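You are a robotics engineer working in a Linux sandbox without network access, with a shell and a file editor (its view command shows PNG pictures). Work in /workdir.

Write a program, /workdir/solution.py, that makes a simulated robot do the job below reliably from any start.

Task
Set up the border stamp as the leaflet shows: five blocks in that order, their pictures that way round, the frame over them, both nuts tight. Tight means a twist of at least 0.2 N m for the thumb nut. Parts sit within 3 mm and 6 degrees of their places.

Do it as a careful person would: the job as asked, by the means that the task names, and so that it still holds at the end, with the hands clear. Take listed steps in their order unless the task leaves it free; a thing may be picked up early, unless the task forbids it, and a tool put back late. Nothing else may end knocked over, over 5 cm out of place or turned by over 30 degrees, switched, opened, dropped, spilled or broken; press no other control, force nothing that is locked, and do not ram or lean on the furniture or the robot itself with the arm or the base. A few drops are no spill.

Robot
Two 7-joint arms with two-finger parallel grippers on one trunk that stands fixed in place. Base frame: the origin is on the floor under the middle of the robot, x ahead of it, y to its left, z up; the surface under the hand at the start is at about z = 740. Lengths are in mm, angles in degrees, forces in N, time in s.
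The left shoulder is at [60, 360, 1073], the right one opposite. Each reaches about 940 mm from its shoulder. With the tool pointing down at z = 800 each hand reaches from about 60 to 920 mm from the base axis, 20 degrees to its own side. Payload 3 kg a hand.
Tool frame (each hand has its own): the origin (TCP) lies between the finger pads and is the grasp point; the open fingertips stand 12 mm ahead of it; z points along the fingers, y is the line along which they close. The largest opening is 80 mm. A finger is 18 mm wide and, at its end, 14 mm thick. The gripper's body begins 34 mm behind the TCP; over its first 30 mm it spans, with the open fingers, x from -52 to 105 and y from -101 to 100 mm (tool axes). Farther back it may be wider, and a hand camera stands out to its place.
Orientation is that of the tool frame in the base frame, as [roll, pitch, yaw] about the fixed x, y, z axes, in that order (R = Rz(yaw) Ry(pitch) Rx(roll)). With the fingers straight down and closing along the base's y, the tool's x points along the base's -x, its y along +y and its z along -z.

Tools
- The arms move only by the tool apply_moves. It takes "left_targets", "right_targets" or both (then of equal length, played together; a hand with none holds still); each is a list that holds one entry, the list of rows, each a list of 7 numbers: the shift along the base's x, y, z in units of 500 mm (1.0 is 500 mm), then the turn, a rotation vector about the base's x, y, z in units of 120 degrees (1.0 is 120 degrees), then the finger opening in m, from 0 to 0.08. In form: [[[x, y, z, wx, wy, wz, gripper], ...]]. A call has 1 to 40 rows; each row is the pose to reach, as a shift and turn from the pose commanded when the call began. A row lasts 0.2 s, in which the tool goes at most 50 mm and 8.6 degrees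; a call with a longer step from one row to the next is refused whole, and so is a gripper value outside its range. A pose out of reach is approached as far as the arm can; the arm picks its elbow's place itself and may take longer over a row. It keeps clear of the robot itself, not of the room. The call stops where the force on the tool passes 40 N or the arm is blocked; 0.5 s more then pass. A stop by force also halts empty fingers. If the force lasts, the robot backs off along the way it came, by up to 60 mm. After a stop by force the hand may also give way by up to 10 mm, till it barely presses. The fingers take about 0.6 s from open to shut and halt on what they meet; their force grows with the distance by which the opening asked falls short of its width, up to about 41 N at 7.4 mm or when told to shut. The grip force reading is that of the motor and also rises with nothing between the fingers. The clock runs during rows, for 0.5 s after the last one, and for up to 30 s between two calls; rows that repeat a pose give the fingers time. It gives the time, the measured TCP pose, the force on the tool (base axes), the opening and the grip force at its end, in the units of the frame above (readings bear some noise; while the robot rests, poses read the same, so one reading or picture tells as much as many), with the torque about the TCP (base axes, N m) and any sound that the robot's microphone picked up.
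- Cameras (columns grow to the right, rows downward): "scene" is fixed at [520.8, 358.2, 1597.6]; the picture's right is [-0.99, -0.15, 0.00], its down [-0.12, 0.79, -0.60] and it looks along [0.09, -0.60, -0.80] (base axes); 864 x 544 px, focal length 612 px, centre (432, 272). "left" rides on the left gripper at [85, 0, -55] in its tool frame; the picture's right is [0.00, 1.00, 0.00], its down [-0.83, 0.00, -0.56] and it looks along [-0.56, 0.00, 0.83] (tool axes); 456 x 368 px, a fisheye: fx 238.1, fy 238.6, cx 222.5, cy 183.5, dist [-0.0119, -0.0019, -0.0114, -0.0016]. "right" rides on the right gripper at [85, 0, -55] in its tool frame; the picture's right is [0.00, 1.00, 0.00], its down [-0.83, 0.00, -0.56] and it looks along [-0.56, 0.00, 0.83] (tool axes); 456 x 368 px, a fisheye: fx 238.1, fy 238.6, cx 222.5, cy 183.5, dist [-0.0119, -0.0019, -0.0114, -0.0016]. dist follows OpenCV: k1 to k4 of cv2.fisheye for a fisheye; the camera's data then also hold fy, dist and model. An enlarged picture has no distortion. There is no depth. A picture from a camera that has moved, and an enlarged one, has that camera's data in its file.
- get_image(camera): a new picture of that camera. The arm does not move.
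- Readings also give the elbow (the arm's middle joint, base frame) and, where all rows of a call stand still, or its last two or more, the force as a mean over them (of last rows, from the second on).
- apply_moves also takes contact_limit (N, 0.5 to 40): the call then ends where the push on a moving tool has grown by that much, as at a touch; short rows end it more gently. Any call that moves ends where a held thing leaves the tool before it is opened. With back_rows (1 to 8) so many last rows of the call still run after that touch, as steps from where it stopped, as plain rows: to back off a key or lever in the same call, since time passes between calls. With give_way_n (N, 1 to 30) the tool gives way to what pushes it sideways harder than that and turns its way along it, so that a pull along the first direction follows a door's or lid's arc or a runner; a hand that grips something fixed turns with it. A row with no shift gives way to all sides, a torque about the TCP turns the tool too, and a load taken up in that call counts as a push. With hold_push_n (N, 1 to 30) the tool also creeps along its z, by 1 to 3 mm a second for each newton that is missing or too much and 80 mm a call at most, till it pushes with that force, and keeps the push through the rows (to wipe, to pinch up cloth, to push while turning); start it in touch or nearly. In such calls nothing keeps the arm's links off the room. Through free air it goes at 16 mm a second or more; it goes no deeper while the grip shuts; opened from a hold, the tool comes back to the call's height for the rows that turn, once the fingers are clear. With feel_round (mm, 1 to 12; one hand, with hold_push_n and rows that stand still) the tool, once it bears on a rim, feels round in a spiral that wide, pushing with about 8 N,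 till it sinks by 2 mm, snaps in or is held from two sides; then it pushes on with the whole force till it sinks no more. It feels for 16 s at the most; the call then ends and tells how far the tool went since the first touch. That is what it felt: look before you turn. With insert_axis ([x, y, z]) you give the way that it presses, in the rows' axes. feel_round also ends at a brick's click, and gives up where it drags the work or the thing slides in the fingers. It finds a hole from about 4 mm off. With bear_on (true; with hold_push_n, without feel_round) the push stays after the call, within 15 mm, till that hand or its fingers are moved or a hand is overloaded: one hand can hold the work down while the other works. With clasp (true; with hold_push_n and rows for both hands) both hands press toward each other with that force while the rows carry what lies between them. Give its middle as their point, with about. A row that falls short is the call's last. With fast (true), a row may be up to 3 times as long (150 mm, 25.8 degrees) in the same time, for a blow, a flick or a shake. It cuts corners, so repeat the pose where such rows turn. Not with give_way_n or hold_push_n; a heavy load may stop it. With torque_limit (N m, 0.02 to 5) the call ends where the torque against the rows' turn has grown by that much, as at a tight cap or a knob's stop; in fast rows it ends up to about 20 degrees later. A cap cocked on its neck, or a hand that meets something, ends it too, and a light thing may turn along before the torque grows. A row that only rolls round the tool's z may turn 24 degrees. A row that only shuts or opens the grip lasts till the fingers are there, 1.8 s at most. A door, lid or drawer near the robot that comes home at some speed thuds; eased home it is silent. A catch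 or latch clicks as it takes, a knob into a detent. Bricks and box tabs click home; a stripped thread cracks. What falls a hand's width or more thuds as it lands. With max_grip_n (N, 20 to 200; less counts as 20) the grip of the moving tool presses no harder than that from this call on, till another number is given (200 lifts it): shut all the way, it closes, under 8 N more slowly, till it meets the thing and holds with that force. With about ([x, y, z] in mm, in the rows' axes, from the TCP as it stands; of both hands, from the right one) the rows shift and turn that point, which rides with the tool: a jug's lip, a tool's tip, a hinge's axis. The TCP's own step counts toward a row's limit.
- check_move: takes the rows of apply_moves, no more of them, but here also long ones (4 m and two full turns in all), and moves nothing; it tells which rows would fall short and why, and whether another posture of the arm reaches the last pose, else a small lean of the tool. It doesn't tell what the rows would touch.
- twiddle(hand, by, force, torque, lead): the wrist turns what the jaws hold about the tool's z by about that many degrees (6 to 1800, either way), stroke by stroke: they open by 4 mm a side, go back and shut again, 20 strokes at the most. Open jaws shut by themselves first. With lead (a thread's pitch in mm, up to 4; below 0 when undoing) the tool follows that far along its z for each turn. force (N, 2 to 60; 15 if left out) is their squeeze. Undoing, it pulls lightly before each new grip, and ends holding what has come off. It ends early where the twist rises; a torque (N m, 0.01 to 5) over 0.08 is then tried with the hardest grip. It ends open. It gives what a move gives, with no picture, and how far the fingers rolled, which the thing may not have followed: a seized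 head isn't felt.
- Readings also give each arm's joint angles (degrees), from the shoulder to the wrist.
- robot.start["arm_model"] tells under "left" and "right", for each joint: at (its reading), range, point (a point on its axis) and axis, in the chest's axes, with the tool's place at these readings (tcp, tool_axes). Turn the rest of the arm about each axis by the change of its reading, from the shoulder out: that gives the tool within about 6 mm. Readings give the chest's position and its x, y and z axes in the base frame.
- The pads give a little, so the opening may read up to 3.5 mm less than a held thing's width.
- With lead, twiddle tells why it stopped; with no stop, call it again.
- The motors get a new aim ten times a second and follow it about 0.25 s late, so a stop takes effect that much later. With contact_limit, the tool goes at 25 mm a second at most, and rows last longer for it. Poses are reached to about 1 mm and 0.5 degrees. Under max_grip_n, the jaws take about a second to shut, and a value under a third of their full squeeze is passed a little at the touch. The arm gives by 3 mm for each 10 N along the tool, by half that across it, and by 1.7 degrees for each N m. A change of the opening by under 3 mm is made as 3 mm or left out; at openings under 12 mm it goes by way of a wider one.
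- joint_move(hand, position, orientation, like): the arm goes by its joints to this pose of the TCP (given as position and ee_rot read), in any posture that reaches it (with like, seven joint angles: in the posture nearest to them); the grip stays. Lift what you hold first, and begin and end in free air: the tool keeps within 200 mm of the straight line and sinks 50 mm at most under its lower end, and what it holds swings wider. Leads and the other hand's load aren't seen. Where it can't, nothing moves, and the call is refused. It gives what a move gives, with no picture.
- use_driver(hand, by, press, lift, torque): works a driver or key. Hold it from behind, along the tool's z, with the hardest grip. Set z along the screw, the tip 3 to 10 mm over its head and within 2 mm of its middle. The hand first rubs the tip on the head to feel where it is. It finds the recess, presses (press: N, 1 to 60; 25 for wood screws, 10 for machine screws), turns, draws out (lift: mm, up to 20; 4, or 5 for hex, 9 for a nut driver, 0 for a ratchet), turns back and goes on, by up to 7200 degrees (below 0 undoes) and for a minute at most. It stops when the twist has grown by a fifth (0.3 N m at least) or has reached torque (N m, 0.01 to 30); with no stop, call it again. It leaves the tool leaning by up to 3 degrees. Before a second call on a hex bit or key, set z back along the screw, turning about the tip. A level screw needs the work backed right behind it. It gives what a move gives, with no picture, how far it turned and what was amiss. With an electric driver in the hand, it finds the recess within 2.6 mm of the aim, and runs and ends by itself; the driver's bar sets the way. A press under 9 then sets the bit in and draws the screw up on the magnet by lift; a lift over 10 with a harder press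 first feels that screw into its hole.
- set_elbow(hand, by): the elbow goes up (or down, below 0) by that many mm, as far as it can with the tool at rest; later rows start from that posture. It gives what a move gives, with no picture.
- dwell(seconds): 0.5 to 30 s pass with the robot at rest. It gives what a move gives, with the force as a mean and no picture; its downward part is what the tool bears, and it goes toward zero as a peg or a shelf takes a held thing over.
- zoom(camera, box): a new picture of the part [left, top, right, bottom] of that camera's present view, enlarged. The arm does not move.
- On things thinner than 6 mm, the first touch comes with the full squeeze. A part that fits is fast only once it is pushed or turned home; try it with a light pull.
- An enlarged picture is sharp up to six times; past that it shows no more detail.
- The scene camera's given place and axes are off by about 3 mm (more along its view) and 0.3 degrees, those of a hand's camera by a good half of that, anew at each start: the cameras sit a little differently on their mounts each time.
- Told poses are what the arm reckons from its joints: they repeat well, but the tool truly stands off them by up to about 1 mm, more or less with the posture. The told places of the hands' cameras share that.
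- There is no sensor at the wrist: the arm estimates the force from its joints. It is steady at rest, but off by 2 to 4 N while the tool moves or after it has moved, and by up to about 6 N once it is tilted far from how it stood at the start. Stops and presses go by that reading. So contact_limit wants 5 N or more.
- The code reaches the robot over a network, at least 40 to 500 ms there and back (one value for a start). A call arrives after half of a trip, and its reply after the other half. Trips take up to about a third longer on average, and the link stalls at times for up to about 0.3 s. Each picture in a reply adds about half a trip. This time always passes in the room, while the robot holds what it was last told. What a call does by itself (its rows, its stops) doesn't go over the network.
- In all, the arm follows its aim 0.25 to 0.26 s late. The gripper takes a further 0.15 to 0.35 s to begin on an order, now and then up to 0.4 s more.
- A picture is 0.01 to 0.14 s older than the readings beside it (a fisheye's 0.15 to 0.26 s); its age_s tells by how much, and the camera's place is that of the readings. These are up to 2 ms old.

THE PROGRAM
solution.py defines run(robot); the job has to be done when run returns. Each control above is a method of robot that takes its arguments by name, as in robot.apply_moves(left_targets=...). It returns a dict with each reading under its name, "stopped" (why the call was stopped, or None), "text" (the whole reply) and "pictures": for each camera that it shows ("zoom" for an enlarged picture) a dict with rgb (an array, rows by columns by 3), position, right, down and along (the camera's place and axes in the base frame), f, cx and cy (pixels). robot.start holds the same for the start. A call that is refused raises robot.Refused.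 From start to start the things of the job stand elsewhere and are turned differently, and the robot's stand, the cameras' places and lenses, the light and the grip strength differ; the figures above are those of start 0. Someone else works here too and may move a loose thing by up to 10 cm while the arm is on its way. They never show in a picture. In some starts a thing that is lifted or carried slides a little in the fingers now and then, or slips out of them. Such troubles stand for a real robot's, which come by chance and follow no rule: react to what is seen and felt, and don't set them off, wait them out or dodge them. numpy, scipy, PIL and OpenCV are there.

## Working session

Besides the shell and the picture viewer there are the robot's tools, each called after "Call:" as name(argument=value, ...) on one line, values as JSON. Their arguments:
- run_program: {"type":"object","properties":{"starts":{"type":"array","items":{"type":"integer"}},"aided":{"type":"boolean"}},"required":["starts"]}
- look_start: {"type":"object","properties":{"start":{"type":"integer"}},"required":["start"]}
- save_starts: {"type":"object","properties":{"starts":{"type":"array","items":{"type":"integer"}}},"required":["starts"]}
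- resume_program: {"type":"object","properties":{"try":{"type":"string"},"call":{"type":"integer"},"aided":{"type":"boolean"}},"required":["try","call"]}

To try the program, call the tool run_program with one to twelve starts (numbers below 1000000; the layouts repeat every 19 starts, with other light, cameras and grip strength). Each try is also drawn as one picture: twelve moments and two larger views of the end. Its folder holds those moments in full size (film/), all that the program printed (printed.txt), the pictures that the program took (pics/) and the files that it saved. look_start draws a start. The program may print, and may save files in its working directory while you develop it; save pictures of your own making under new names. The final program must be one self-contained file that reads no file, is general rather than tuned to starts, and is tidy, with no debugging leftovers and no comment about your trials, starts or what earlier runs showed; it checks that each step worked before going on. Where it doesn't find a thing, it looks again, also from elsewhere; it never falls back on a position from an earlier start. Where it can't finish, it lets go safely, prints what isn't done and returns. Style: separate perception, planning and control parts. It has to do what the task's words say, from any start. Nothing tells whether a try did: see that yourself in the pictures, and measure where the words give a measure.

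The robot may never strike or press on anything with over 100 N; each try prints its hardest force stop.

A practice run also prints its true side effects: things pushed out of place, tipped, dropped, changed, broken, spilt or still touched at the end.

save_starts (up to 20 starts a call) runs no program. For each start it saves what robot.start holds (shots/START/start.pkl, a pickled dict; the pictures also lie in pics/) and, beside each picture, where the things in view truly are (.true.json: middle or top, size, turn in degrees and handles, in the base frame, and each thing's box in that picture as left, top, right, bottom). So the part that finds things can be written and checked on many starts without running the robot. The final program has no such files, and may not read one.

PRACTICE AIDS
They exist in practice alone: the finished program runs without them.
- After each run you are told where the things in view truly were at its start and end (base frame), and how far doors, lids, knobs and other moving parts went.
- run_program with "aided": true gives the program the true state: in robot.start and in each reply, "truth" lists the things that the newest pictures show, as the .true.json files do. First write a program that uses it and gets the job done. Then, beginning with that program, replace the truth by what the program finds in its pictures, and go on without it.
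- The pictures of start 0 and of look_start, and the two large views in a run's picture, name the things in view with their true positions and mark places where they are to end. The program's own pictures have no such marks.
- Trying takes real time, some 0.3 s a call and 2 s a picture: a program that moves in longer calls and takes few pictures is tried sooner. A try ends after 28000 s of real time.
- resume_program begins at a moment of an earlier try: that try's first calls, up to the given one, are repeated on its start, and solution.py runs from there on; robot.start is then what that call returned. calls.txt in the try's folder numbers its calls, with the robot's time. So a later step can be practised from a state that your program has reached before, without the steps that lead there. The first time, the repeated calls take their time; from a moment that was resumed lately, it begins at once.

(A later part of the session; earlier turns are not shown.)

```bash
cd /workdir && cat src/p4_scene.py src/p5_arm.py
```

```text
# ======================================================================================
# Perception: what is known of each thing
# ======================================================================================

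HALF_TURNS = [np.eye(4), turn(Z, 180)]


class Part:
    """A loose thing. `pose` is how it is thought to lie; `seat` is its place in the holder's frame."""

    reversible = True   # whether it may be seated either way round
    level_within = 5.0  # a smaller tilt is taken to be an error of sight

    def __init__(self, name, seat=None):
        self.name, self.seat = name, seat
        self.pose = self.hint = None  # the hint is where to look for it first
        self.sure = False             # whether it has been seen closely since it last moved
        self.oriented = self.reversible
        self.seated = False
        self.threaded = False         # whether it is screwed on, so that it must not be lifted

    @property
    def place(self):
        return carry(self.pose, self.middle)

    def boxes(self):
        return self.shape.at(self.pose)

    def seats(self, holder):
        return [holder @ self.seat @ symmetry for symmetry in self.symmetries]

    def turned_like(self, pose, other):
        """Of the poses in which it looks just as in `pose`, the one nearest to the other."""
        symmetries = self.symmetries if self.oriented else HALF_TURNS
        return min((pose @ symmetry for symmetry in symmetries), key=lambda alike: pose_gap(alike, other)[1])

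    def settled(self, pose):
        """The pose that it falls into when it is let go on the table."""
        ups = [attitude[2, :3] for attitude in self.attitudes]
        up = max(ups, key=lambda up: up @ pose[2, :3])
        turned = turned_about(pose, swing(pose[:3, :3] @ up, Z), self.middle)
        return shift(z=TABLE_Z - self.shape.at(turned).lowest()) @ turned

    def expect(self, pose):
        self.pose, self.hint, self.sure = pose, carry(pose, self.middle), False

    def note(self, pose, views):
        """Takes in a pose that was fitted to these views."""
        level = tilt_of(pose) < self.level_within
        self.expect(turned_about(pose, swing(pose[:3, 2], Z), self.middle) if level else pose)
        self.sure = True

    def wants_another_look(self, views):
        return not views[-1].covers(self.boxes().corners()).all()

    def in_hand_field(self, pose, tool):
        """The middle and the width of a picture that shows how it lies in the fingers."""
        return carry(pose, self.middle), 0.85 * self.field

    def is_ready_to_seat(self):
        return self.oriented

    def is_in_seat(self, holder):
        seat = self.shape.at(self.turned_like(holder @ self.seat, self.pose))
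        return self.oriented and np.linalg.norm(seat.corners() - self.boxes().corners(), axis=2).max() < 4.5


class Block(Part):
    shape, middle, width, field = BLOCK, BLOCK_MIDDLE, BLOCK_WIDTH, 100.0
    entry, standoff, holder_sight = POCKET_DEPTH, (0.0, 0.0, POCKET_DEPTH + 12), (0.0, 0.0, POCKET_DEPTH)
    attitudes = [np.eye(4), turn(Y, 92), turn(Y, -92), turn(X, 98), turn(X, -98)]

    def __init__(self, colour, motif=None, pocket=None):
        self.reversible = motif is None or lopsidedness(motif) < 0.035
        super().__init__(f"{colour} block",
                         None if pocket is None else shift(POCKET_XS[pocket], 0, -POCKET_DEPTH))
        self.colour, self.motif, self.pocket = colour, motif, pocket
        self.symmetries = HALF_TURNS if self.reversible else HALF_TURNS[:1]

    def spot(self, views):
        return [found for view in views for found in spot_blocks(view, self.colour, TABLE_Z + 24)]

    def locate(self, views, near):
        return locate_block(views, self.colour, near)

    def refine(self, views, pose, spread):
        whole, matt = (fit_outline(views, block_outline(self.colour, glare), pose, (3, 2, 1, 0.5, 0.5),
                                   spread, 2 * spread) for glare in (0, 30))
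        return matt if matt.support > whole.support + 0.12 else whole

    def fit_held(self, view, tool, expected):
        across = max(np.r_[expected[:3, :3].T, -expected[:3, :3].T], key=lambda axis: axis @ tool[:3, 1])
        squared = turned_about(expected, swing(across, tool[:3, 1]), self.middle)
        return fit_in_fingers(view, block_outline(self.colour, glare=35), tool, squared, range(-30, 31, 6), 0.3)

    def note(self, pose, views):
        if not self.reversible:
            score = max((way_round(view, pose, self.motif) for view in views), key=abs)
            if abs(score) > 0.35 * lopsidedness(self.motif):
                pose, self.oriented = pose @ turn(Z, 0 if score > 0 else 180), True
        super().note(pose, views)

    def is_ready_to_seat(self):
        return self.oriented and tilt_of(self.pose) < 1

    def wants_another_look(self, views):
        stands_plainly = tilt_of(self.pose) < 1 and self.pose[2, 3] < TABLE_Z + 20
        return (super().wants_another_look(views) or (not self.oriented and tilt_of(self.pose) < 45)
                or (len(views) < 2 and not stands_plainly))


class Nut(Part):
    shape, middle, width, field = NUT, NUT_HEIGHT / 2 * Z, 25.6, 80.0
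    entry, standoff = STUD_PLAIN_END, (0.0, 0.0, STUD_PLAIN_END + 25)
    attitudes = [np.eye(4), turn(X, 180)]
    symmetries = [turn(Z, angle) for angle in np.arange(NUT_FLUTES) * 360 / NUT_FLUTES]

    def __init__(self):
        super().__init__("nut", shift(z=STUD_HEIGHT - STUD_PLAIN_END))
        self.run_down = self.tight = False

    def spot(self, views):
        return [found for view in views for found in spot_nuts(view, TABLE_Z + 18)]

    def locate(self, views, near):
        return locate_nut(views, near)

    def refine(self, views, pose, spread):
        return refine_nut(views, pose, spread, min(2 * spread, 3.0))

    def fit_held(self, view, tool, expected):
        fit = refine_nut([view], expected, 3.0, 3.0)
        afresh = locate_nut([view], carry(expected, self.middle)) if fit.support < 0.85 else None
        return fit if afresh is None or afresh.support < fit.support + 0.04 else afresh

    def wants_another_look(self, views):
        return super().wants_another_look(views) or len(views) < 2

    def gap_to_frame(self):
        return self.pose[2, 3] - HOLDER_Z - FRAME_SEAT_Z - FRAME_SIZE[2]

    def is_in_seat(self, holder):
        offset = carry(invert(holder @ self.seat), self.pose[:3, 3])
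        return np.hypot(*offset[:2]) < 8.0 and -10.0 < offset[2] < 2.5 and tilt_of(self.pose) < 12


class Frame(Part):
    shape, middle, width, field = FRAME, FRAME_SIZE[2] / 2 * Z, FRAME_SIZE[1], 300.0
    entry = BLOCK_TOP + BLOCK_RELIEF - POCKET_DEPTH
    standoff, holder_sight = (0.0, -50.0, entry + 18), (0.0, 0.0, 0.0)
    attitudes = [np.eye(4)]
    symmetries = HALF_TURNS
    level_within = 1.0

    def __init__(self):
        super().__init__("frame", shift(z=FRAME_SEAT_Z))

    def spot(self, views):
        poses = (spot_frame(views, TABLE_Z + height) for height in (22, 7, 57))
        return [(1.0, pose[:3, 3]) for pose in itertools.islice((p for p in poses if p is not None), 1)]

    def locate(self, views, near):
        return locate_frame(views)

    def refine(self, views, pose, spread):
        return fit_outline(views, frame_outline, pose, (3, 2, 1, 0.5, 0.5), spread, 2 * spread)

    def fit_held(self, view, tool, expected):
        return fit_in_fingers(view, frame_outline, tool, expected, range(-15, 16, 3), 10.0)

    def wants_another_look(self, views):
        return views[-1].covers(self.boxes().corners()).mean() < 0.5

    def in_hand_field(self, pose, tool):
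        return carry(pose, self.middle) + 55 * tool[:3, 0], 130.0


class Scene:
    """The holder, the leaflet and the parts, and the room that they leave."""

    GROUND_GIVE = 2.0  # the ground is modelled this much too low, as fingertips may come close to it

    def __init__(self):
        self.holder = self.leaflet = self.frame = None
        self.parts, self.nuts = [], []

    def list_parts(self, row):
        """Sets up the parts in the order of their use, and the spare blocks after them."""
        self.frame, self.nuts = Frame(), [Nut() for _ in STUD_XS]
        self.parts = [Block(colour, motif, pocket) for pocket, (colour, motif) in enumerate(row)]
        self.parts += [self.frame, *self.nuts] + [Block(colour) for colour in COLOURS if colour not in dict(row)]

    def share_out_studs(self):
        """Gives each nut the stud on its own side."""
        nuts = sorted(self.nuts, key=lambda nut: carry(invert(self.holder), nut.place)[0])
        for nut, x, side in zip(nuts, STUD_XS, ("left", "right")):
            nut.name, nut.seat[0, 3] = f"{side} nut", x

    def twins_of(self, part):
        return [nut for nut in self.nuts if nut is not part] if part in self.nuts else []

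    def blocks_in_row(self):
        return [part for part in self.parts if isinstance(part, Block) and part.seat is not None]

    def empty_pockets(self):
        taken = [block.pocket for block in self.blocks_in_row() if block.seated]
        return [pocket for pocket in range(len(POCKET_XS)) if pocket not in taken]

    def note_holder(self, pose):
        """Takes in the holder's pose; the parts seated in it go with it."""
        pose = shift(*pose[:2, 3], HOLDER_Z) @ turn(Z, heading(pose[:3, 0]))
        for part in self.parts:
            if part.seated:
                part.pose = pose @ invert(self.holder) @ part.pose
        self.holder = pose

    def doubt_around(self, place):
        """Takes in that something may have been shifted near a place."""
        for part in self.parts:
            if part.pose is not None and np.linalg.norm((part.place - place)[:2]) < 130:
                part.sure = False

    def note_fall(self, part):
        """Takes in that a part has fallen from where it was, and may have hit others."""
        self.doubt_around(part.place)
        part.hint, part.pose = np.r_[part.place[:2], TABLE_Z + 20], None

    def fixtures(self):
        """The table, the board with the holder, the leaflet and the bounds of the work place."""
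        boxes = Boxes.spanning((250, 1500, -1200, 1200, TABLE_Z - 100, TABLE_Z - self.GROUND_GIVE))
        if self.holder is None:
            return boxes + Boxes.spanning((800, 1500, -1200, 1200, TABLE_Z, TABLE_Z + 200))
        length, width, top = MAT_SIZE[0] / 2 + 3, MAT_SIZE[1] / 2 + 3, TABLE_Z + MAT_SIZE[2] - HOLDER_Z
        board = HOLDER + FRAME_RESTS + Boxes.spanning(
            (-length, length, -width, width, top - 20, top - self.GROUND_GIVE), (575, 700, -600, 600, -100, 700))
        leaflet = (LEAFLET.at(self.leaflet) if self.leaflet is not None else
                   Boxes.spanning((-500, 500, 0, 297, -60, 0)).at(self.holder @ shift(0, 120, -53) @ turn(X, 63)))
        return boxes + board.at(self.holder) + leaflet

    def _part_boxes(self, without, seated=()):
        boxes = Boxes()
        for part in self.parts:
            if part in seated:
                boxes += part.shape.at(self.holder @ part.seat)
            elif part.pose is not None and part not in without:
                boxes += part.boxes()
        return boxes

    def obstacles(self, without=(), seated=()):
        """Everything but the parts `without`, with the parts `seated` taken to be in their seats."""
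        return self.fixtures() + self._part_boxes(without, seated)

    def screens(self, without):
        """What may hide a part, or the holder if `without` names none, from a camera."""
        return self._part_boxes(without) + (HOLDER.at(self.holder) if any(without) else Boxes())


# ======================================================================================
# Planning: the arms
# ======================================================================================

DOWN = pose_of(np.diag([-1.0, 1.0, -1.0]))  # fingers down, camera on the robot's side
FINGERTIP = 12.0                            # ahead of the TCP
PAD_MIDDLE = 3.0 * Z
CAMERA_MOUNT = np.array([85.0, 0.0, -55.0])
GRIPPER_BODY = Boxes.spanning(
    (-22, 22, -101, 101, -60, -34), (-29, 29, -103, 103, -112, -60), (-52, -29, -17, 17, -82, -45),
    (79, 110, -17, 17, -82, -48), (29, 85, -8, 8, -97, -68), (-45, 45, -100, 90, -150, -108),
    (-45, 45, -45, 45, -260, -150))


def finger_boxes(opening):
    """Both fingers in the tool frame: the pad and two steps of the slanting shank."""
    spans = []
    for side in (-1, 1):
        for half, inner, outer, low, high in ((9, 0, 14, -6, FINGERTIP), (10, 7, 20, -15, -6),
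                                              (11, 10, 26, -34, -15)):
            spans.append((-half, half, side * (opening / 2 + inner), side * (opening / 2 + outer),
                          low, high))
    return Boxes.spanning(*spans)


class ArmModel:
    """Kinematics of one arm, to tell which poses it reaches with its elbow up."""

    STRETCH = 714.0  # shoulder to wrist, a little short of straight
    JOINT_MARGIN = np.array([5, 5, 5, 5, 90, 40, 10.0])  # keeps the wrist from flipping, too
    LINK_RADIUS = 62.0

    def __init__(self, start, side):
        model = start["arm_model"][side]
        chest = pose_of(np.transpose(start["chest axes"]), start["chest position"])
        self.zero = np.array(model["at"], float)
        self.limits = np.array(model["range"], float)
        self.points = carry(chest, model["point"])
        self.axes = unit(np.array(model["axis"]) @ chest[:3, :3].T)
        self.tool = chest @ pose_of(np.transpose(model["tool_axes"]), model["tcp"])
        self.shoulder = self.points[0]
        wrist = carry(invert(self.tool), self.points[5])
        self.wrist_behind, self.wrist_beside = -wrist[2], np.hypot(*wrist[:2])

    def forward(self, joints):
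        """The tool's pose, and a point and the axis of each joint."""
        chain, points, axes = np.eye(4), np.empty((7, 3)), np.empty((7, 3))
        for k, angle in enumerate(joints - self.zero):
            points[k], axes[k] = carry(chain, self.points[k]), chain[:3, :3] @ self.axes[k]
            step = turn(self.axes[k], angle)
            step[:3, 3] = self.points[k] - step[:3, :3] @ self.points[k]
            chain = chain @ step
        return chain @ self.tool, points, axes

    def _first_guess(self, target):
        joints = np.array([0.0, 20.0, 0.0, 100.0, 0.0, 60.0, 0.0])
        joints[0] = heading(target[:3, 3] - self.shoulder) * np.sign(self.axes[0, 2])
        tool, _, axes = self.forward(joints)
        aligned = swing(tool[:3, 2], target[:3, 2]) @ tool
        joints[6] = rotation_vector(target[:3, :3] @ aligned[:3, :3].T) @ target[:3, 2]
        joints[6] *= np.sign(axes[6] @ tool[:3, 2])
        return joints

    def within_stretch(self, target):
        """Whether the wrist, which sits behind and beside the tool's axis, is near enough."""
        behind = carry(target, (0, 0, -self.wrist_behind)) - self.shoulder
        along = behind @ target[:3, 2]
        across = np.sqrt(behind @ behind - along ** 2) - self.wrist_beside
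        return np.hypot(along, across) < self.STRETCH + 4

    def solve(self, target):
        """Joint angles for a pose, or None where it is not comfortably within reach."""
        if not self.within_stretch(target):
            return None
        joints = self._first_guess(target)
        for _ in range(25):
            tool, points, axes = self.forward(joints)
            error = np.r_[(target[:3, 3] - tool[:3, 3]) / 300,
                          np.radians(rotation_vector(target[:3, :3] @ tool[:3, :3].T)),
                          -0.05 * np.radians(joints[2])]
            if np.abs(error[:6]).max() < 2e-3:
                break
            slopes = np.vstack([np.cross(axes, tool[:3, 3] - points).T / 300, axes.T,
                                0.05 * np.eye(7)[2]])
            step = np.linalg.solve(slopes.T @ slopes + 1e-3 * np.eye(7), slopes.T @ error)
            joints = joints + np.degrees(step) / max(1.0, np.abs(step).max() / 0.5)
            joints[3] = max(joints[3], 30.0)
        else:
            return None
        middle = self.limits.mean(1)
        joints = middle + wrap(joints - middle)
        spare = np.ptp(self.limits, axis=1) / 2 - np.abs(joints - middle)
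        if (spare < self.JOINT_MARGIN).any() or np.linalg.norm(points[4] - self.shoulder) > self.STRETCH:
            return None
        return joints

    def forearm_clearance(self, joints, obstacles):
        points = self.forward(joints)[1]
        return obstacles.distance(np.linspace(points[3], points[4], 6)).min() - self.LINK_RADIUS


def stance_of(pose):
    """A tool pose as place, lean (a level rotation vector) and yaw, which blend well."""
    lean = swing(-Z, pose[:3, 2])
    return np.r_[pose[:3, 3], rotation_vector(lean)[:2], heading(-lean[:3, :3].T @ pose[:3, 0])]


def pose_from(stance):
    lean = np.r_[stance[3:5], 0.0]
    return shift(*stance[:3]) @ turn(unit(lean), np.linalg.norm(lean)) @ turn(Z, stance[5]) @ DOWN


def straight_rows(first, last, step):
    """Poses on the straight way between two that lie close together, one for each row."""
    spin = rotation_vector(last[:3, :3] @ first[:3, :3].T)
    way, angle = last[:3, 3] - first[:3, 3], np.linalg.norm(spin)
    count = int(np.ceil(max(np.linalg.norm(way) / step, angle / 6.0, 1.0)))
    return [shift(*way * part) @ turned_in_place(first, turn(unit(spin), angle * part))
            for part in np.arange(1, count + 1) / count]


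def rows_between(stances, step=45.0):
    """Poses through the stances, close enough for one row each, with a pause at each corner."""
    poses = []
    for a, b in zip(stances, stances[1:]):
        change = b - a
        turning = np.linalg.norm(change[3:5]) + abs(change[5])
        if np.linalg.norm(change[:3]) + turning < 0.01:
            continue
        count = int(np.ceil(max(np.linalg.norm(change[:3]) / step, turning / 8.0)))
        poses += poses[-1:] + [pose_from(a + change * k / count) for k in range(1, count + 1)]
    return poses or [pose_from(stances[-1])]


def plan_route(arm, pose, joints, target, shape, keep_outs):
    """Rows that take the tool, of this shape, to the target in free air; None if there are none.

    `keep_outs` holds pairs of boxes and the gap to keep from them, which may narrow near the ends.
    """
    goal_joints = arm.solve(target)
    if goal_joints is None:
        return None
    first, last = stance_of(pose), stance_of(target)
    change = (goal_joints - joints) * np.sign(arm.axes[:, 2])
    expected = change[0] + change[2] + change[6]
    last[5] = first[5] + expected + wrap(last[5] - first[5] - expected)

    def keeps_clear(rows, boxes, gap):
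        at_first, at_last = (shape.at(end).clearance(boxes) - 0.5 for end in (pose, target))
        return all(shape.at(row).clearance(boxes) >= min(gap, at_first + 0.25 * level_distance(row, pose),
                                                         at_last + 0.25 * level_distance(row, target))
                   for row in rows)

    def drawn_back(stance, height, pull):
        moved = stance.copy()
        moved[2] = max(stance[2], height)
        moved[:2] -= pull * unit(stance[:2] - arm.shoulder[:2])
        return moved

    ways = [[first, last]]
    for pull, rise in itertools.product((0, 90, 180), (140, 200)):
        height = TABLE_Z + rise
        ways.append([first, drawn_back(first, height, 0), drawn_back(first, height, pull),
                     drawn_back(last, height, pull), drawn_back(last, height, 0), last])
    for way in ways:
        rows = rows_between(way)
        if (all(pose_gap(row, pose)[0] < 60 or arm.within_stretch(row) for row in rows)
                and all(keeps_clear(rows_between(way, step=15.0), *keep_out) for keep_out in keep_outs)):
            return rows
    return None
```

```bash
cd /workdir && cat src/p6_plan.py; cat dev/trace.py dev/base.py dev/ed.py
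```

```text
# ======================================================================================
# Planning: where to look from
# ======================================================================================

# Loose things may lie anywhere up to this height, known or not.
CLUTTER = Boxes.spanning((250, 1500, -1200, 1200, TABLE_Z - 100, TABLE_Z + 47))


def plan_view(arm, pose, point, distance, obstacles, elevation=60.0, earlier=(), yaws=range(-180, 180, 15)):
    """A tool pose near the present one whose camera sees a point, from another side than `earlier`."""
    shape = GRIPPER_BODY + finger_boxes(80)
    present = stance_of(pose)
    options = []
    for yaw, (pitch, slant), stretch in itertools.product(
            yaws, ((0, 20), (0, 30), (0, 42), (12, 22), (-15, 18), (-15, 35), (-30, 25)),
            (1.0, 1.3, 1.7)):
        axes = (turn(Z, yaw) @ turn(Y, pitch) @ DOWN)[:3, :3]
        ray = axes @ (-np.sin(np.radians(slant)), 0.0, np.cos(np.radians(slant)))
        eye = point - stretch * distance * ray
        tool = pose_of(axes, eye - axes @ CAMERA_MOUNT)
        cost = (abs(wrap(yaw - present[5])) / 90 + abs(90 - slant + pitch - elevation) / 10 + abs(pitch) / 30
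                + 5 * (stretch - 1) + sum(max(0.0, 40 - angle_between(eye - point, other - point))
                                          for other in earlier) / 6)
        if arm.within_stretch(tool):
            cost += 8 * obstacles.near(point, 200).hide(eye, point + CORNERS * (12, 12, 5), 12).mean()
            options.append((cost, tool))
    for _, tool in sorted(options, key=lambda option: option[0]):
        if shape.at(tool).clearance(obstacles + CLUTTER) > 18 and arm.solve(tool) is not None:
            return tool
    return None


# ======================================================================================
# Planning: grasps and the steps that bring a part to its seat
# ======================================================================================

APPROACH = 50.0  # the straight way along the fingers to a grasp and back
LIFT = 55.0


@dataclass(eq=False)
class Grasp:
    tool: np.ndarray     # the tool's pose in the part's frame
    width: float
    cost: float
    seats: bool = False  # whether the part can be put into its seat when held so
    skew: float = 0.0    # the hand comes turned by this much, and the part follows as the fingers shut

    def on(self, pose):
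        """The tool's pose for taking a part that lies so."""
        tool = pose @ self.tool
        return turned_about(tool, turn(Z, self.skew), PAD_MIDDLE) if self.skew else tool

    def openings(self):
        return [self.width + 0.5 * abs(self.skew) + play for play in (15, 7)]


@dataclass
class Step:
    """One pick and place; the part goes to `rest` on the table, or into its seat if that is None."""
    side: str
    grasp: Grasp
    opening: float
    rest: np.ndarray | None = None


def block_grasps(holds, pitches):
    """Grasps round each (frame, width, cost); the fingers shut along that frame's y, at its origin."""
    for (hold, width, cost), pitch, back in itertools.product(holds, pitches, (0, 4, 7)):
        tool = hold @ turn(Y, pitch) @ DOWN @ shift(*-PAD_MIDDLE - back * Z)
        by_body = width == BLOCK_WIDTH
        if GRIPPER_BODY.at(tool).clearance(BLOCK) > 4 and (not by_body or (
                carry(tool, PAD_MIDDLE)[2] < 33.5 and finger_boxes(width).at(tool).clearance(BLOCK_FOOT) > 1.5)):
            yield pitch, Grasp(tool, width, cost + back / 8)


@cache
def grasps_of(kind):
    """The plain ways to hold a part."""
    grasps = []
    if kind is Block:
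        for spin in range(0, 360, 90):
            holds = [(shift(z=height) @ turn(Z, spin), BLOCK_WIDTH, (height - 24) / 8) for height in (24, 29)]
            grasps += [replace(grasp, cost=grasp.cost + abs(pitch) / 40, seats=spin % 180 == 0 and abs(pitch) <= 20)
                       for pitch, grasp in block_grasps(holds, range(-130, 131, 10))]
    elif kind is Nut:
        for symmetry, pitch, back in itertools.product(Nut.symmetries, range(-100, 101, 10), (8, 10.5, 5)):
            tool = shift(z=9) @ symmetry @ turn(Y, pitch) @ DOWN @ shift(z=-back)
            grasps.append(Grasp(tool, Nut.width, abs(pitch) / 25 + abs(back - 8) / 5, abs(pitch) <= 20))
    else:
        for symmetry, along, pitch, roll, back in itertools.product(
                Frame.symmetries, (0, -15, 15, -30, 30), (0, -8, 8), (0, -6, 6), (0.7, 2.0)):
            tool = shift(along) @ symmetry @ turn(Y, pitch) @ turn(X, roll) @ DOWN @ shift(z=-FINGERTIP - back)
            cost = abs(along) / 10 + abs(pitch) / 4 + abs(roll) / 2 + back
            grasps.append(Grasp(tool, Frame.width, cost, pitch == roll == 0))
    return grasps


@cache
def awkward_grasps_of(kind):
    """Ways to get a block out of a tight or far spot: low on its body, by its foot or its ends, and askew."""
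    if kind is not Block:
        return []
    length = BLOCK_TOP + BLOCK_RELIEF
    holds = [(shift(z=length / 2) @ turn(X, side), length, 2.0) for side in (-90, 90)]
    for spin in range(0, 360, 90):
        holds += [(shift(z=height) @ turn(Z, spin), BLOCK_WIDTH, 0.0) for height in (20, 26)]
        holds.append((shift(z=4) @ turn(Z, spin), 22.0 if spin % 180 else 28.0, 1.0))
    return [replace(grasp, cost=grasp.cost + abs(skew) / 10, skew=skew)
            for _, grasp in block_grasps(holds, range(-180, 180, 10)) for skew in range(-24, 25, 12)]


@cache
def approach_shapes(opening):
    """The room that the fingers and the gripper's body take up on their way to a grasp."""
    return finger_boxes(opening).swept_back(APPROACH), GRIPPER_BODY.swept_back(APPROACH)


def lean_of(tool):
    return angle_between(tool[:3, 2], -Z)


def standing_on_table(part, attitude, spot):
    pose = attitude @ shift(*-part.middle)
    return shift(spot[0], spot[1], TABLE_Z - part.shape.at(pose).lowest()) @ pose


class Planner:
    """Chooses the next step for a part: into its seat if it can, else by way of the table."""

    FINGER_GAP, BODY_GAP = 2.4, 6.0
    STEEPEST = 60.0  # the tool leans no more than this

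    def __init__(self, scene, arms):
        self.scene, self.arms = scene, arms
        self.barred = []  # tool poses at which something went wrong

    def spare_room(self, tool, opening, obstacles):
        """How much more room than it needs the gripper has at a pose and on its way there."""
        fingers, body = approach_shapes(opening)
        spare = fingers.at(tool).clearance(obstacles.near(tool[:3, 3], 120)) - self.FINGER_GAP
        return spare if spare < 0 else min(spare, body.at(tool).clearance(obstacles) - self.BODY_GAP)

    def reaches(self, side, tool, obstacles):
        arm = self.arms[side]
        if any(distance < 10 and angle < 7 for distance, angle in (pose_gap(tool, bad) for bad in self.barred)):
            return False
        for pose in (tool, tool @ shift(z=-APPROACH), shift(z=LIFT) @ tool):
            joints = arm.solve(pose)
            if joints is None or arm.forearm_clearance(joints, obstacles) < 0:
                return False
        return True

    def can_work_at(self, side, tool, opening, obstacles):
        return (self.arms[side].within_stretch(tool) and self.spare_room(tool, opening, obstacles) >= 0
                and self.reaches(side, tool, obstacles))

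    def picks(self, side, part, pose, obstacles, grasps, margin=0.0):
        """The grasps that take the part where it lies, the best first, as (grasp, opening)."""
        queue = []
        for number, grasp in enumerate(grasps):
            _, closing, pointing = pose[2, :3] @ grasp.tool[:3, :3]
            lean = np.degrees(np.arccos(min(-pointing, 1.0)))
            if lean < self.STEEPEST and abs(closing) < 0.5 and self.arms[side].within_stretch(grasp.on(pose)):
                queue.append((grasp.cost + lean / 30, number, None))
        heapq.heapify(queue)
        while queue:
            cost, number, opening = heapq.heappop(queue)
            grasp = grasps[number]
            tool = grasp.on(pose)
            if opening is None:
                around = obstacles + part.shape.at(pose) if grasp.skew else obstacles
                for narrow, opening in enumerate(grasp.openings()):
                    spare = self.spare_room(tool, opening, around)
                    if spare >= margin:
                        heapq.heappush(queue, (cost + narrow + max(0.0, 3 - spare) / 3, number, opening))
                        break
            elif self.reaches(side, tool, obstacles):
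                yield grasp, opening

    def seat_for(self, side, part, held, obstacles):
        """The seat for a part that lies so in the hand, with the camera on the holder's right."""
        holder = self.scene.holder
        seat = max(part.seats(holder), key=lambda seat: (seat @ invert(held))[:3, 0] @ holder[:3, 0])
        tool = seat @ invert(held)
        fits = tool[:3, 0] @ holder[:3, 0] > 0.8 and self.can_work_at(side, tool, part.width + 12, obstacles)
        return seat if fits else None

    def straight_to_seat(self, part, pose, obstacles):
        grasps = [grasp for grasp in grasps_of(type(part)) if grasp.seats]
        for side in self.arms:
            for grasp, opening in self.picks(side, part, pose, obstacles, grasps):
                if self.seat_for(side, part, invert(grasp.tool), self.scene.fixtures()) is not None:
                    return Step(side, grasp, opening)
        return None

    def free_spots(self, part, near):
        """Places on the table in front of the mat with room for the part, the nearest first."""
        spots = [carry(self.scene.holder, (x, y, TABLE_Z - HOLDER_Z + 10))
                 for x in range(-300, 301, 50) for y in (-185, -235, -285)]
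        others = Boxes()
        for other in self.scene.parts:
            if other is not part and other.pose is not None:
                others += other.boxes()
        gaps = others.distance(np.array(spots))
        spots = [spot for spot, gap in zip(spots, gaps) if gap > 55 and spot[0] > 390]
        return sorted(spots, key=lambda spot: np.linalg.norm(spot - near))[:7:2] or spots

    def rest_for(self, side, part, held, opening, attitude, pose, obstacles, suits=lambda rest: True):
        """Where the hand can let go of a part so that it settles in this attitude; None if nowhere."""
        closing = invert(held)[:3, 1]
        for lean in sorted(range(-15, 16, 5), key=abs):
            leaning = attitude @ turn(closing, lean)
            tool = standing_on_table(part, leaning, (0, 0)) @ invert(held)
            if (lean_of(tool) < self.STEEPEST and abs(tool[2, 1]) < 0.5
                    and finger_boxes(opening).at(tool).lowest() > TABLE_Z + 0.4
                    and GRIPPER_BODY.at(tool).lowest() > TABLE_Z + self.BODY_GAP):
                break
        else:
            return None
        present = heading((pose @ invert(held))[:3, 1]) - heading(tool[:3, 1])
        for spot, change in itertools.product(self.free_spots(part, carry(pose, part.middle)),
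                                              sorted(range(-180, 180, 20), key=abs)):
            spin = turn(Z, present + change)
            rest = standing_on_table(part, spin @ leaning, spot)
            if (part.shape.at(shift(z=25) @ rest).clearance(obstacles) > 12
                    and part.shape.at(shift(z=3) @ rest).clearance(obstacles) > 4.5
                    and self.can_work_at(side, rest @ invert(held), opening, obstacles)
                    and suits(standing_on_table(part, spin @ attitude, spot))):
                return rest
        return None

    def by_way_of_table(self, part, pose, obstacles, grasps, attitudes, suits=lambda rest: True):
        for side in self.arms:
            for grasp, opening in self.picks(side, part, pose, obstacles, grasps):
                for attitude in attitudes:
                    rest = self.rest_for(side, part, invert(grasp.tool), opening, attitude, pose, obstacles, suits)
                    if rest is not None:
                        return Step(side, grasp, opening, rest)
        return None

    def step_aside(self, part):
        """A step that lays the part on the table, from where its way on is as short as can be."""
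        obstacles, plain = self.scene.obstacles(without=[part]), grasps_of(type(part))
        turns = (-12, 0, 12) if part.oriented else (-12, 0, 12, 168, 180, 192)
        upright = [attitude for attitude in part.attitudes if abs(attitude[2, 2]) > 0.9]
        lying = [attitude for attitude in part.attitudes if abs(attitude[2, 2]) < 0.9]

        def can_be_seated(rest):
            return all(self.straight_to_seat(part, turned_in_place(rest, turn(Z, angle)), obstacles) for angle in turns)

        def can_be_stood_up(rest):
            return self.by_way_of_table(part, rest, obstacles, plain, upright) is not None

        steps = (self.by_way_of_table(part, part.pose, obstacles, grasps, attitudes, suits)
                 for grasps in (plain, awkward_grasps_of(type(part)))
                 for attitudes, suits in ((upright, can_be_seated), (lying, can_be_stood_up)))
        return next(filter(None, steps), None)

    def next_step(self, part):
        obstacles = self.scene.obstacles(without=[part])
        step = self.straight_to_seat(part, part.pose, obstacles) if part.is_ready_to_seat() else None
        return step or self.step_aside(part)

    def can_take(self, part, obstacles, margin=0.0):
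        return any(next(self.picks(side, part, part.pose, obstacles, grasps_of(type(part)), margin), None)
                   for side in self.arms)

    def would_be_shut_in(self, part, earlier):
        """Whether the parts that are seated before it would keep the hand from this one."""
        obstacles = self.scene.obstacles(without=[part], seated=earlier)
        if isinstance(part, Frame):
            return self.straight_to_seat(part, part.pose, obstacles) is None
        return not self.can_take(part, obstacles, margin=1.5)

    def neighbour_in_the_way(self, part):
        """A loose part of the job that can be taken and keeps the hand from this one, or None."""
        loose = [other for other in self.scene.parts
                 if other is not part and other.seat is not None and not (other.seated or other.threaded)
                 and other.pose is not None
                 and np.linalg.norm(other.place - part.place) < 200
                 and self.can_take(other, self.scene.obstacles(without=[other]))]
        loose.sort(key=lambda other: np.linalg.norm(other.place - part.place))
        for count in range(1, len(loose) + 1):
            if self.can_take(part, self.scene.obstacles(without=[part] + loose[:count])):
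                return loose[count - 1]
        return None

    def rest_as_held(self, side, part, held, opening, planned):
        """A pose on the table for the part in the hand, like the planned one if there is any."""
        obstacles = self.scene.obstacles(without=[part])
        attitudes = part.attitudes
        if planned is not None:
            tool = planned @ invert(held)
            if (finger_boxes(opening).at(tool).lowest() > TABLE_Z - 1.0
                    and self.spare_room(tool, opening, obstacles) > -1.5 and self.reaches(side, tool, obstacles)):
                return planned
            attitudes = sorted(attitudes, key=lambda attitude: -attitude[2, :3] @ planned[2, :3])
        rests = (self.rest_for(side, part, held, opening, attitude, part.pose, obstacles) for attitude in attitudes)
        return next((rest for rest in rests if rest is not None), None)


import traceback
_LOG=None;_R=None
def log(*a):
    print(f'[{_R.n} p{_R.pics} t{_R.last["time_s"]:.0f}]',*a,file=_LOG)
def _terr(part):
    key=part.name.split()[0] if isinstance(part,Block) else 'thumb' if isinstance(part,Nut) else 'clamp'
    ts=[t for k,v in _R.truth.items() if k.startswith(key) for t in v]
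    if not ts or part.pose is None: return ''
    c=carry(part.pose,part.middle+(0.6*Z if isinstance(part,Block) else 0));t=min(ts,key=lambda t:np.linalg.norm(c-t['centre']))
    return f"err{(c-t['centre']).round(1)} yaw{wrap(heading(part.pose[:3,0])-t['yaw']):.0f} tilt{tilt_of(part.pose):.0f}/{t['tilt']}"
def _wrap(cls,name,after=None,before=None):
    f=getattr(cls,name)
    def g(self,*a,**k):
        if before: before(self,*a,**k)
        r=f(self,*a,**k)
        if after: after(self,r,*a,**k)
        return r
    setattr(cls,name,g)
_sup=[]
for _c in (Block,Nut,Frame):
    _wrap(_c,'refine',lambda s,r,*a:_sup.append(f'r{r.support:.2f}'))
    _wrap(_c,'fit_held',lambda s,r,*a:_sup.append(f'h{r.support:.2f}'))
    _wrap(_c,'locate',lambda s,r,*a:_sup.append('l-' if r is None else f'l{r.support:.2f}'))
def _s():
    t=' '.join(_sup);_sup.clear();return t
_wrap(Lookout,'_recognise',lambda s,r,part,views,place,*a:log(' see',part.name,len(views),_s(),*((part.place.round(),_terr(part),'' if part.oriented else 'unoriented') if r else ('NOT at',place.round()))))
_wrap(Lookout,'measure_load',lambda s,r:log(' load',_s(),np.round(r,1),_terr(s.mover.load),'w',s.mover.hand.width))
_wrap(Lookout,'_fit_holder',lambda s,r,*a,**k:log(' holder',f'{r.support:.2f}',r.pose[:3,3].round(1),f'{heading(r.pose[:3,0]):.1f}'))
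_wrap(Lookout,'measure_stud',lambda s,r,n:log(' stud',(r-s.scene.holder)[:3,3].round(1)))
_wrap(Lookout,'calibrate',lambda s,r,side:log('calib',side,r,s.mover.hands[side].camera_offset))
_wrap(Lookout,'_read_top_view',lambda s,r:log('leaflet',s.scene.leaflet[:3,3].round(),f'{heading(s.scene.leaflet[:3,0]):.0f}',r and [(c,round(lopsidedness(m),2)) for c,m in r]))
_wrap(Mover,'lower_to',lambda s,r,*a,**k:log(f' lowered {r:.1f}'))
_wrap(Mover,'pick_up',lambda s,r,*a:log(' picked w',s.hand.width))
_wrap(Hand,'feel_for_hole',lambda s,r,*a:log(' feel',[l for l in _R.last['text'].split('\n') if not l.startswith(('left','right','chest','truth','time'))][:4]))
_wrap(Hand,'meets_torque',lambda s,r,*a:log(' proof',r,stance_of(s.pose).round(1),_R.last['right_moment']))
_wrap(Lookout,'review',before=lambda s,p:log('REVIEW'))
_wrap(Hand,'screw_down',lambda s,r,*a:log(' twiddle',r,stance_of(s.pose).round(1),[l for l in _R.last['text'].split('\n') if not l.startswith(('left','right','chest','truth','time'))][:4]))
def _dump(job,tag):
    d=dict(holder=job.scene.holder,leaflet=job.scene.leaflet,parts=[(type(p).__name__,dict(p.__dict__)) for p in job.scene.parts],offsets={k:h.camera_offset for k,h in job.mover.hands.items()},start={k:v for k,v in job.robot.start.items() if k not in('pictures',)})
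    pickle.dump(d,open(f'scene_{tag}.pkl','wb'))
_wrap(Job,'make_room',before=lambda s:_dump(s,'survey'))
_wrap(Job,'recover',before=lambda s,m:(log('MISHAP',m),_dump(s,_R.n)))
_wrap(Job,'perform',before=lambda s,part,st:log('STEP',part.name,st.side,f'lean{lean_of(part.pose@st.grasp.tool):.0f} w{st.grasp.width:.0f} skew{st.grasp.skew:.0f} open{st.opening:.0f}','seat' if st.rest is None else f'rest{carry(st.rest,part.middle).round()} tilt{tilt_of(st.rest):.0f}'))
_run=run
def run(robot):
    global _LOG,_R
    _LOG=open('out.txt','w',buffering=1);_R=Spy(robot);_R.last=robot.start;t0=time.time()
    try: _run(_R)
    except Exception: traceback.print_exc(file=sys.stdout)
    pickle.dump(_R.meta,open('meta.pkl','wb'))
    log('END',f'real {time.time()-t0:.0f}s')


import pickle,sys,time
np.set_printoptions(suppress=True,linewidth=200,precision=2)
class Spy:
    """robot wrapper: logs calls, keeps truth"""
    def __init__(s,r):
        s.r=r;s.start=r.start;s.Refused=r.Refused;s.truth={};s.n=0;s.note(r.start);s.pics=0;s.meta=[]
    def note(s,rep):
        seen={}
        for t in rep.get('truth',[]) or []: seen.setdefault(t['name'],[]).append(t)
        for k,v in seen.items():
            s.truth[k]=v+[o for o in s.truth.get(k,[]) if 'nut' in k and len(v)<2 and all(np.linalg.norm(np.array(o['centre'])-n['centre'])>15 for n in v)][:1]
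    def __getattr__(s,name):
        f=getattr(s.r,name)
        def call(**kw):
            rep=f(**kw);s.n+=1;s.note(rep);s.pics+=len(rep.get('pictures') or {})
            if 'time_s' in rep: s.last=rep
            for cam,pic in (rep.get('pictures') or {}).items():
                side=kw.get('camera');L=s.last
                s.meta.append(dict(k=s.pics,n=s.n,cam=cam,side=side,tool=None if side=='scene' else (L[side+'_position'],L[side+'_ee_rot'],L[side+'_width']),truth=rep.get('truth')))
            if rep.get('stopped') and 'contact_limit' not in kw or rep.get('sound'): log('   stopped:',name,rep.get('stopped'),rep.get('sound') or '')
            return rep
        return call
def sub(f,a,b,n=1):
    s=open(f).read(); assert s.count(a)>=1,(f,a); assert n!=1 or s.count(a)==1,(f,a,s.count(a)); open(f,'w').write(s.replace(a,b))
def between(f,a,b,new):
    s=open(f).read(); i=s.index(a); j=s.index(b,i) if b else len(s); open(f,'w').write(s[:i]+new+s[j:])
H,G,K,V,S,A,P,C,T=[f'src/{n}.py' for n in 'p0_head p1_geometry p2_parts p3_vision p4_scene p5_arm p6_plan p7_control p8_task'.split()]
D='dev/trace.py'
```

```bash
cd /workdir && sed -n 1,340p src/p3_vision.py
```

```text
# ======================================================================================
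# Perception: pictures and colours
# ======================================================================================

# Where each block colour lies in the chroma plane: hue, saturation and its spread.
COLOURS = {"orange": (53, 0.56, 0.20), "yellow": (77, 0.52, 0.21), "pink": (16, 0.235, 0.10),
           "blue": (-108, 0.40, 0.18), "red": (33, 0.60, 0.24), "green": (142, 0.36, 0.16)}


def chroma(rgb):
    """Where colours lie in the chroma plane, whatever their brightness."""
    red, green, blue = np.moveaxis(rgb + 2, -1, 0)
    return np.array([1.225 * (red - green), 0.707 * (red + green - 2 * blue)]) / (red + green + blue)


class View:
    """A picture with its camera, the hand that bears it and other things that may hide a part."""

    def __init__(self, picture, offset=(0.0, 0.0, 0.0), hand=Boxes(), others=Boxes()):
        left, _, right = np.linalg.svd(np.transpose([picture[k] for k in ("right", "down", "along")]))
        self.axes = left @ right
        self.eye = np.asarray(picture["position"], float) + self.axes @ offset
        self.focal = np.array([picture["f"], picture.get("fy", picture["f"])])
        self.centre = np.array([picture["cx"], picture["cy"]]) - 0.5
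        self.fisheye = np.asarray(picture["dist"]) if picture.get("model") == "fisheye" else None
        self.rgb = cv2.GaussianBlur(picture["rgb"].astype(np.float32), (0, 0), 0.7)
        self.size = np.array(self.rgb.shape[1::-1])
        self.hand, self.blind = hand, hand + others
        self._cues = {}

    def _bend(self, angle):
        return 1 + sum(k * angle ** (2 * n + 2) for n, k in enumerate(self.fisheye))

    def project(self, points):
        local = (points - self.eye) @ self.axes
        if self.fisheye is None:
            return self.centre + self.focal * local[..., :2] / np.maximum(local[..., 2:], 1e-3)
        angle = np.minimum(np.arctan2(np.linalg.norm(local[..., :2], axis=-1), local[..., 2]), 1.4)
        return self.centre + self.focal * unit(local[..., :2]) * (angle * self._bend(angle))[..., None]

    def rays(self, pixels):
        flat = (np.asarray(pixels, float) - self.centre) / self.focal
        if self.fisheye is not None:
            radius = angle = np.linalg.norm(flat, axis=-1, keepdims=True)
            for _ in range(4):
                angle = np.minimum(radius / self._bend(angle), 1.4)
            flat = unit(flat) * np.tan(angle)
        return unit(np.concatenate([flat, np.ones_like(flat[..., :1])], axis=-1) @ self.axes.T)

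    def on_level(self, pixel, height):
        """Where the ray through a pixel meets the level plane at this height."""
        ray = self.rays(pixel)
        return self.eye + ray * (height - self.eye[2]) / min(ray[2], -1e-3)

    def pixel_size(self, point):
        return float(np.linalg.norm(point - self.eye) / self.focal[0])

    def covers(self, points, border=3):
        pixels = self.project(points)
        inside = ((pixels > border) & (pixels < self.size - 1 - border)).all(-1)
        return inside & (unit(points - self.eye) @ self.axes[:, 2] > 0.5)

    def shows(self, points):
        return self.covers(points) & ~self.blind.hide(self.eye, points)

    def sample(self, image, points):
        """The image at a two-dimensional array of points in space."""
        pixels = self.project(points).astype(np.float32)
        return cv2.remap(image, pixels, None, cv2.INTER_LINEAR, borderMode=cv2.BORDER_REPLICATE)

    def cue(self, name):
        """An image that is above zero where the picture looks like the named material."""
        if name not in self._cues:
            self._cues[name] = self._make_cue(name).astype(np.float32)
        return self._cues[name]

    def _make_cue(self, name):
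        u, v = chroma(self.rgb)

        def tint(hue, saturation, spread, width):
            cos, sin = np.cos(np.radians(hue)), np.sin(np.radians(hue))
            off = np.hypot((u * cos + v * sin - saturation) / spread, (v * cos - u * sin) / width)
            return np.clip(2 * (1 - off), -1, 1)

        if name in COLOURS:
            return tint(*COLOURS[name], 0.085 if name == "pink" else 0.11)
        if name == "wood":
            return tint(56, 0.21, 0.13, 0.08)
        if name == "warm":
            return (0.4 * u + 0.92 * v) / 0.1
        if name == "ground":
            return np.clip(np.minimum(-0.85 * u - 0.53 * v - 0.03, 0.24 - np.hypot(u, v)) / 0.03, -1, 1)
        if name == "grey":
            return np.clip((0.115 - np.hypot(u, v)) / 0.05, -1.5, 1)
        if name == "bright":
            total = self.rgb.sum(2) + 6
            return np.log(total / np.median(total)) / 0.25
        if name == "pale":
            return np.minimum(np.minimum(self.cue("grey"), -self.cue("ground")), self.cue("bright") + 1)
        raise KeyError(name)

    @cached_property
    def clear_pixels(self):
        """Mask of the pixels that the lens shows past the hand."""
        rows, columns = np.mgrid[2:self.size[1]:4, 2:self.size[0]:4]
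        far = self.eye + 2000 * self.rays(np.c_[columns.ravel(), rows.ravel()])
        clear = ~self.hand.hide(self.eye, far) & (unit(far - self.eye) @ self.axes[:, 2] > 0.55)
        clear = ndimage.binary_erosion(clear.reshape(rows.shape), iterations=2, border_value=1)
        return cv2.resize(clear.astype(np.uint8), tuple(self.size), interpolation=cv2.INTER_NEAREST) > 0

    def sees_clearly(self, grid):
        return self.covers(grid) & (self.sample(self.clear_pixels.astype(np.float32), grid) > 0.5)


def plane_grid(pose, xs, ys):
    """Points of a pose's x-y plane, with x along the columns and y along the rows."""
    x, y = np.meshgrid(xs, ys)
    return carry(pose, np.stack([x, y, np.zeros_like(x)], axis=-1))


def blobs(mask, least):
    """The connected parts of a mask that have at least so many pixels, with holes filled."""
    count, labels, stats, _ = cv2.connectedComponentsWithStats(mask.astype(np.uint8))
    return [ndimage.binary_fill_holes(labels == k) for k in range(1, count)
            if stats[k, cv2.CC_STAT_AREA] >= least]


def middle_of(mask):
    return np.argwhere(mask).mean(0)[::-1]


# ======================================================================================
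# Perception: finding things in a wide picture
# ======================================================================================

def find_strip(views, height, cues, inside, around, yaws):
    """Best level placement of a flat shape; returns (pose, match from 0 to 1).

    `inside` and `around` are rectangles (x from, x to, y from, y to) in the shape's frame,
    which should show the first and the second of the cues.
    """
    step = 3.0
    xs, ys = np.arange(280, 1100, step), np.arange(-750, 450, step)
    grid = plane_grid(shift(z=height), xs, ys)
    weights = [view.sees_clearly(grid) * 1e6 / ((grid - view.eye) ** 2).sum(-1) for view in views]
    maps = [((0.005 + sum(weight * (view.sample(view.cue(name), grid) > 0) for view, weight in zip(views, weights)))
             / (0.01 + sum(weights))).astype(np.float32) for name in cues]
    radius = np.ceil(np.abs(around).max() * 1.1 / step)
    offsets = np.arange(-radius, radius + 1) * step
    best = (None, 0.0)
    for yaw in yaws:
        x, y, _ = np.moveaxis(plane_grid(turn(Z, -yaw), offsets, offsets), -1, 0)
        match = 1.0
        for image, group in [(maps[0], inside)] + [(maps[1], [span]) for span in around]:
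            kernel = sum((x > a) & (x < b) & (y > c) & (y < d) for a, b, c, d in group).astype(np.float32)
            share = cv2.filter2D(image, -1, kernel / kernel.sum(), borderType=cv2.BORDER_CONSTANT)
            match = match * (share if image is maps[0] else 0.6 + 0.4 * share)
        row, column = np.unravel_index(match.argmax(), match.shape)
        if match[row, column] > best[1]:
            best = (shift(xs[column], ys[row], height) @ turn(Z, yaw), float(match[row, column]))
    return best


def spot_holder(views):
    around = [(-70, 70, 28, 40), (-70, 70, -62, -50), (134, 146, -25, 25), (-146, -134, -25, 25)]
    pose, match = find_strip(views, HOLDER_Z, ("wood", "ground"), [(-120, 120, -21, 21)], around,
                             np.arange(-180, 0, 4.0))
    return pose if match > 0.45 else None


def spot_frame(views, height):
    inside = [(-112, -65, -20, 20), (65, 112, -20, 20), (-65, 65, 12, 20), (-65, 65, -20, -12)]
    around = [(-110, 110, 25, 31), (-110, 110, -34, -28), (118, 126, -20, 20), (-126, -118, -20, 20),
              (-58, 58, -6, 6)]
    pose, match = find_strip(views, height, ("pale", "ground"), inside, around, np.arange(-180, 0, 3.0))
    return pose @ shift(z=-FRAME_SIZE[2]) if match > 0.4 else None


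def spot_leaflet(views):
    around = [(-200, 200, -14, -2), (-230, -216, -4, 10), (216, 230, -4, 10)]
    pose, match = find_strip(views, TABLE_Z, ("pale", "ground"), [(-208, 208, 2, 12)], around,
                             np.arange(-130, -49, 2.0))
    return pose @ turn(X, LEAFLET_LEAN) if match > 0.5 else None


def ground_around(view, place, radius):
    """The share of a circle round a place that shows the mat or the table."""
    angles = np.linspace(0, 2 * np.pi, 40, endpoint=False)
    ring = place + radius * np.c_[np.cos(angles), np.sin(angles), np.zeros(40)]
    return float(np.mean(view.sample(view.cue("ground"), ring[None]) > 0))


def spot_blocks(view, colour, height):
    """Candidates (score, place) for the block of this colour."""
    found = []
    mask = ndimage.binary_opening((view.cue(colour) > 0) & view.clear_pixels, np.ones((2, 2)))
    for blob in blobs(ndimage.binary_closing(mask, iterations=2), 25):
        place = view.on_level(middle_of(blob), height)
        area = blob.sum() * view.pixel_size(place) ** 2
        ground = ground_around(view, place, 38)
        if 200 < area < 2200 and ground > 0.15 and view.pixel_size(place) < 2.6:
            found.append((min(area / 700, 1) * min(ground / 0.4, 1) - 0.1 * view.pixel_size(place), place))
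    return found


def spot_nuts(view, height):
    """Candidates (score, place) for nuts: colourless discs on the ground, best with a brass eye."""
    xs, ys = (np.arange(-420, 420, 1.5) + view.eye[k] for k in (0, 1))
    grid = plane_grid(shift(z=height), xs, ys)
    seen = view.sees_clearly(grid)
    radius = np.hypot(*np.mgrid[-16:17, -16:17]) * 1.5

    def mean_over(image, inner, outer):
        kernel = ((radius >= inner) & (radius <= outer)).astype(np.float32)
        return cv2.filter2D(image.astype(np.float32), -1, kernel / kernel.sum())

    ground, grey, warm, bright = (view.sample(view.cue(name), grid)
                                  for name in ("ground", "grey", "warm", "bright"))
    body = mean_over(seen & (ground < 0.3) & (grey > -0.3) & (bright < 2.5), 6.5, 11)
    free = mean_over(ground > 0, 19, 24)
    brass = mean_over(warm, 0, 5) - mean_over(warm, 7, 11)
    score = body * np.clip(free / 0.7, 0, 1) * np.clip(0.45 + brass, 0, 1.5)
    peaks = (score > 0.35) & (score == ndimage.maximum_filter(score, 21))
    return [(score[tuple(at)] / 1.5 - 0.1 * view.pixel_size(grid[tuple(at)]), grid[tuple(at)])
            for at in np.argwhere(peaks)]


# ======================================================================================
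# Perception: fitting a part's outline to close pictures
# ======================================================================================

@dataclass
class Edges:
    """Points on edges; across each, along its normal, the cue falls (None: any contrast will do)."""
    points: np.ndarray
    normals: np.ndarray
    cue: str | None

    def only(self, keep):
        return Edges(self.points[keep], self.normals[keep], self.cue)

    def at(self, pose):
        return Edges(carry(pose, self.points), self.normals @ pose[:3, :3].T, self.cue)


@dataclass
class Fit:
    pose: np.ndarray
    support: float  # the share of the visible outline that the pictures bear out


def sight_normals(points, tangents, outward, eye):
    """Directions across both the edge and the line of sight, pointing out of the part."""
    normals = unit(np.cross(tangents, points - eye))
    return normals * np.where((normals * outward).sum(-1, keepdims=True) < 0, -1, 1)


def line_edges(start, end, outward, eye, cue, spacing=2.0):
    start, end = np.array(start, float), np.array(end, float)
    points = np.linspace(start, end, max(2, int(np.linalg.norm(end - start) / spacing)))
    return Edges(points, sight_normals(points, end - start, np.asarray(outward), eye), cue)


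def rectangle_edges(x, size, height, eye, cue, corner=1.5, hole=False):
    """The sides of a level rectangle around (x, 0), less its corners."""
    a, b = np.array(size[:2]) / 2
    sides = [((x - a + corner, side * b, height), (x + a - corner, side * b, height), side * Y)
             for side in (-1, 1)]
    sides += [((x + side * a, corner - b, height), (x + side * a, b - corner, height), side * X)
              for side in (-1, 1)]
    return [line_edges(start, end, -out if hole else out, eye, cue) for start, end, out in sides]


def circle_edges(centre, radius, eye, cue, count=40, hole=False):
    angles = np.linspace(0, 2 * np.pi, count, endpoint=False)
    radial = np.c_[np.cos(angles), np.sin(angles), np.zeros(count)]
    points = centre + radius * radial
    return Edges(points, sight_normals(points, np.cross(Z, radial), -radial if hole else radial, eye), cue)


def cylinder_edges(foot, radius, height, eye, cue, spacing=1.0):
    """The two straight sides of an upright cylinder's silhouette."""
    toward = (eye - foot) * (1, 1, 0)
    angle = np.degrees(np.arccos(min(radius / np.linalg.norm(toward), 1.0)))
    sides = [turn(Z, side * angle)[:3, :3] @ unit(toward) for side in (-1, 1)]
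    return [line_edges(foot + radius * out + Z, foot + radius * out + (height - 1) * Z, out, eye, cue, spacing)
            for out in sides]


def block_outline(colour, glare=0.0):
    """The silhouette of the two rounded boxes that make a block.

    Faces seen at less than the angle `glare` are left out, as they may mirror the room.
    """
    def outline(eye):
        points, normals = [np.empty((0, 3))], [np.empty((0, 3))]
        for k in (0, 1):
            middle, core = BLOCK.poses[k, :3, 3], BLOCK.halves[k] - BLOCK_ROUNDING
            other = Boxes(BLOCK.poses[1 - k], BLOCK.halves[1 - k] + 0.2)
            for along, corner in itertools.product(range(3), CORNERS):
                if corner[along] > 0:
                    continue
                tangent = np.eye(3)[along]
                start, outward = middle + corner * core, corner * (1 - tangent)
                line = line_edges(start, start + 2 * core * tangent, outward, eye, colour, 1.2)
                if ((line.normals[0] * outward >= 0).all()
                        and (unit(eye - start) * outward).max() >= np.sin(np.radians(glare))):
                    rim = line.points + BLOCK_ROUNDING * line.normals
                    free = ~other.hide(eye, rim, -np.inf)
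                    points.append(rim[free])
                    normals.append(line.normals[free])
        return [Edges(np.concatenate(points), np.concatenate(normals), colour)]
    return outline


def holder_outline(empty_pockets):
    def outline(eye):
        edges = [line_edges((-70, side * 22, 0), (70, side * 22, 0), side * Y, eye, "bright")
                 for side in (-1, 1)]
        for pocket in empty_pockets:
            edges += rectangle_edges(POCKET_XS[pocket], POCKET_SIZE, 0, eye, "bright", hole=True)
        for x in STUD_XS:
            edges += cylinder_edges(x * X, STUD_RADIUS, STUD_HEIGHT - 1, eye, "grey")
            foot = circle_edges(x * X, STUD_RADIUS, eye, "grey", 24)
            edges.append(foot.only(unit(foot.points - x * X) @ unit((eye - x * X) * (1, 1, 0)) > 0.2))
        return edges
    return outline


def stud_outline(eye):
    """A stud, with the origin in the middle of its tip."""
    return (cylinder_edges(-11 * Z, STUD_RADIUS, 11, eye, None, 0.4)
            + [circle_edges(0 * Z, STUD_TIP_RADIUS, eye, "bright", 40)])


def frame_outline(eye):
    top = FRAME_SIZE[2]
    return (rectangle_edges(0, FRAME_SIZE, top, eye, "bright", corner=5)
```

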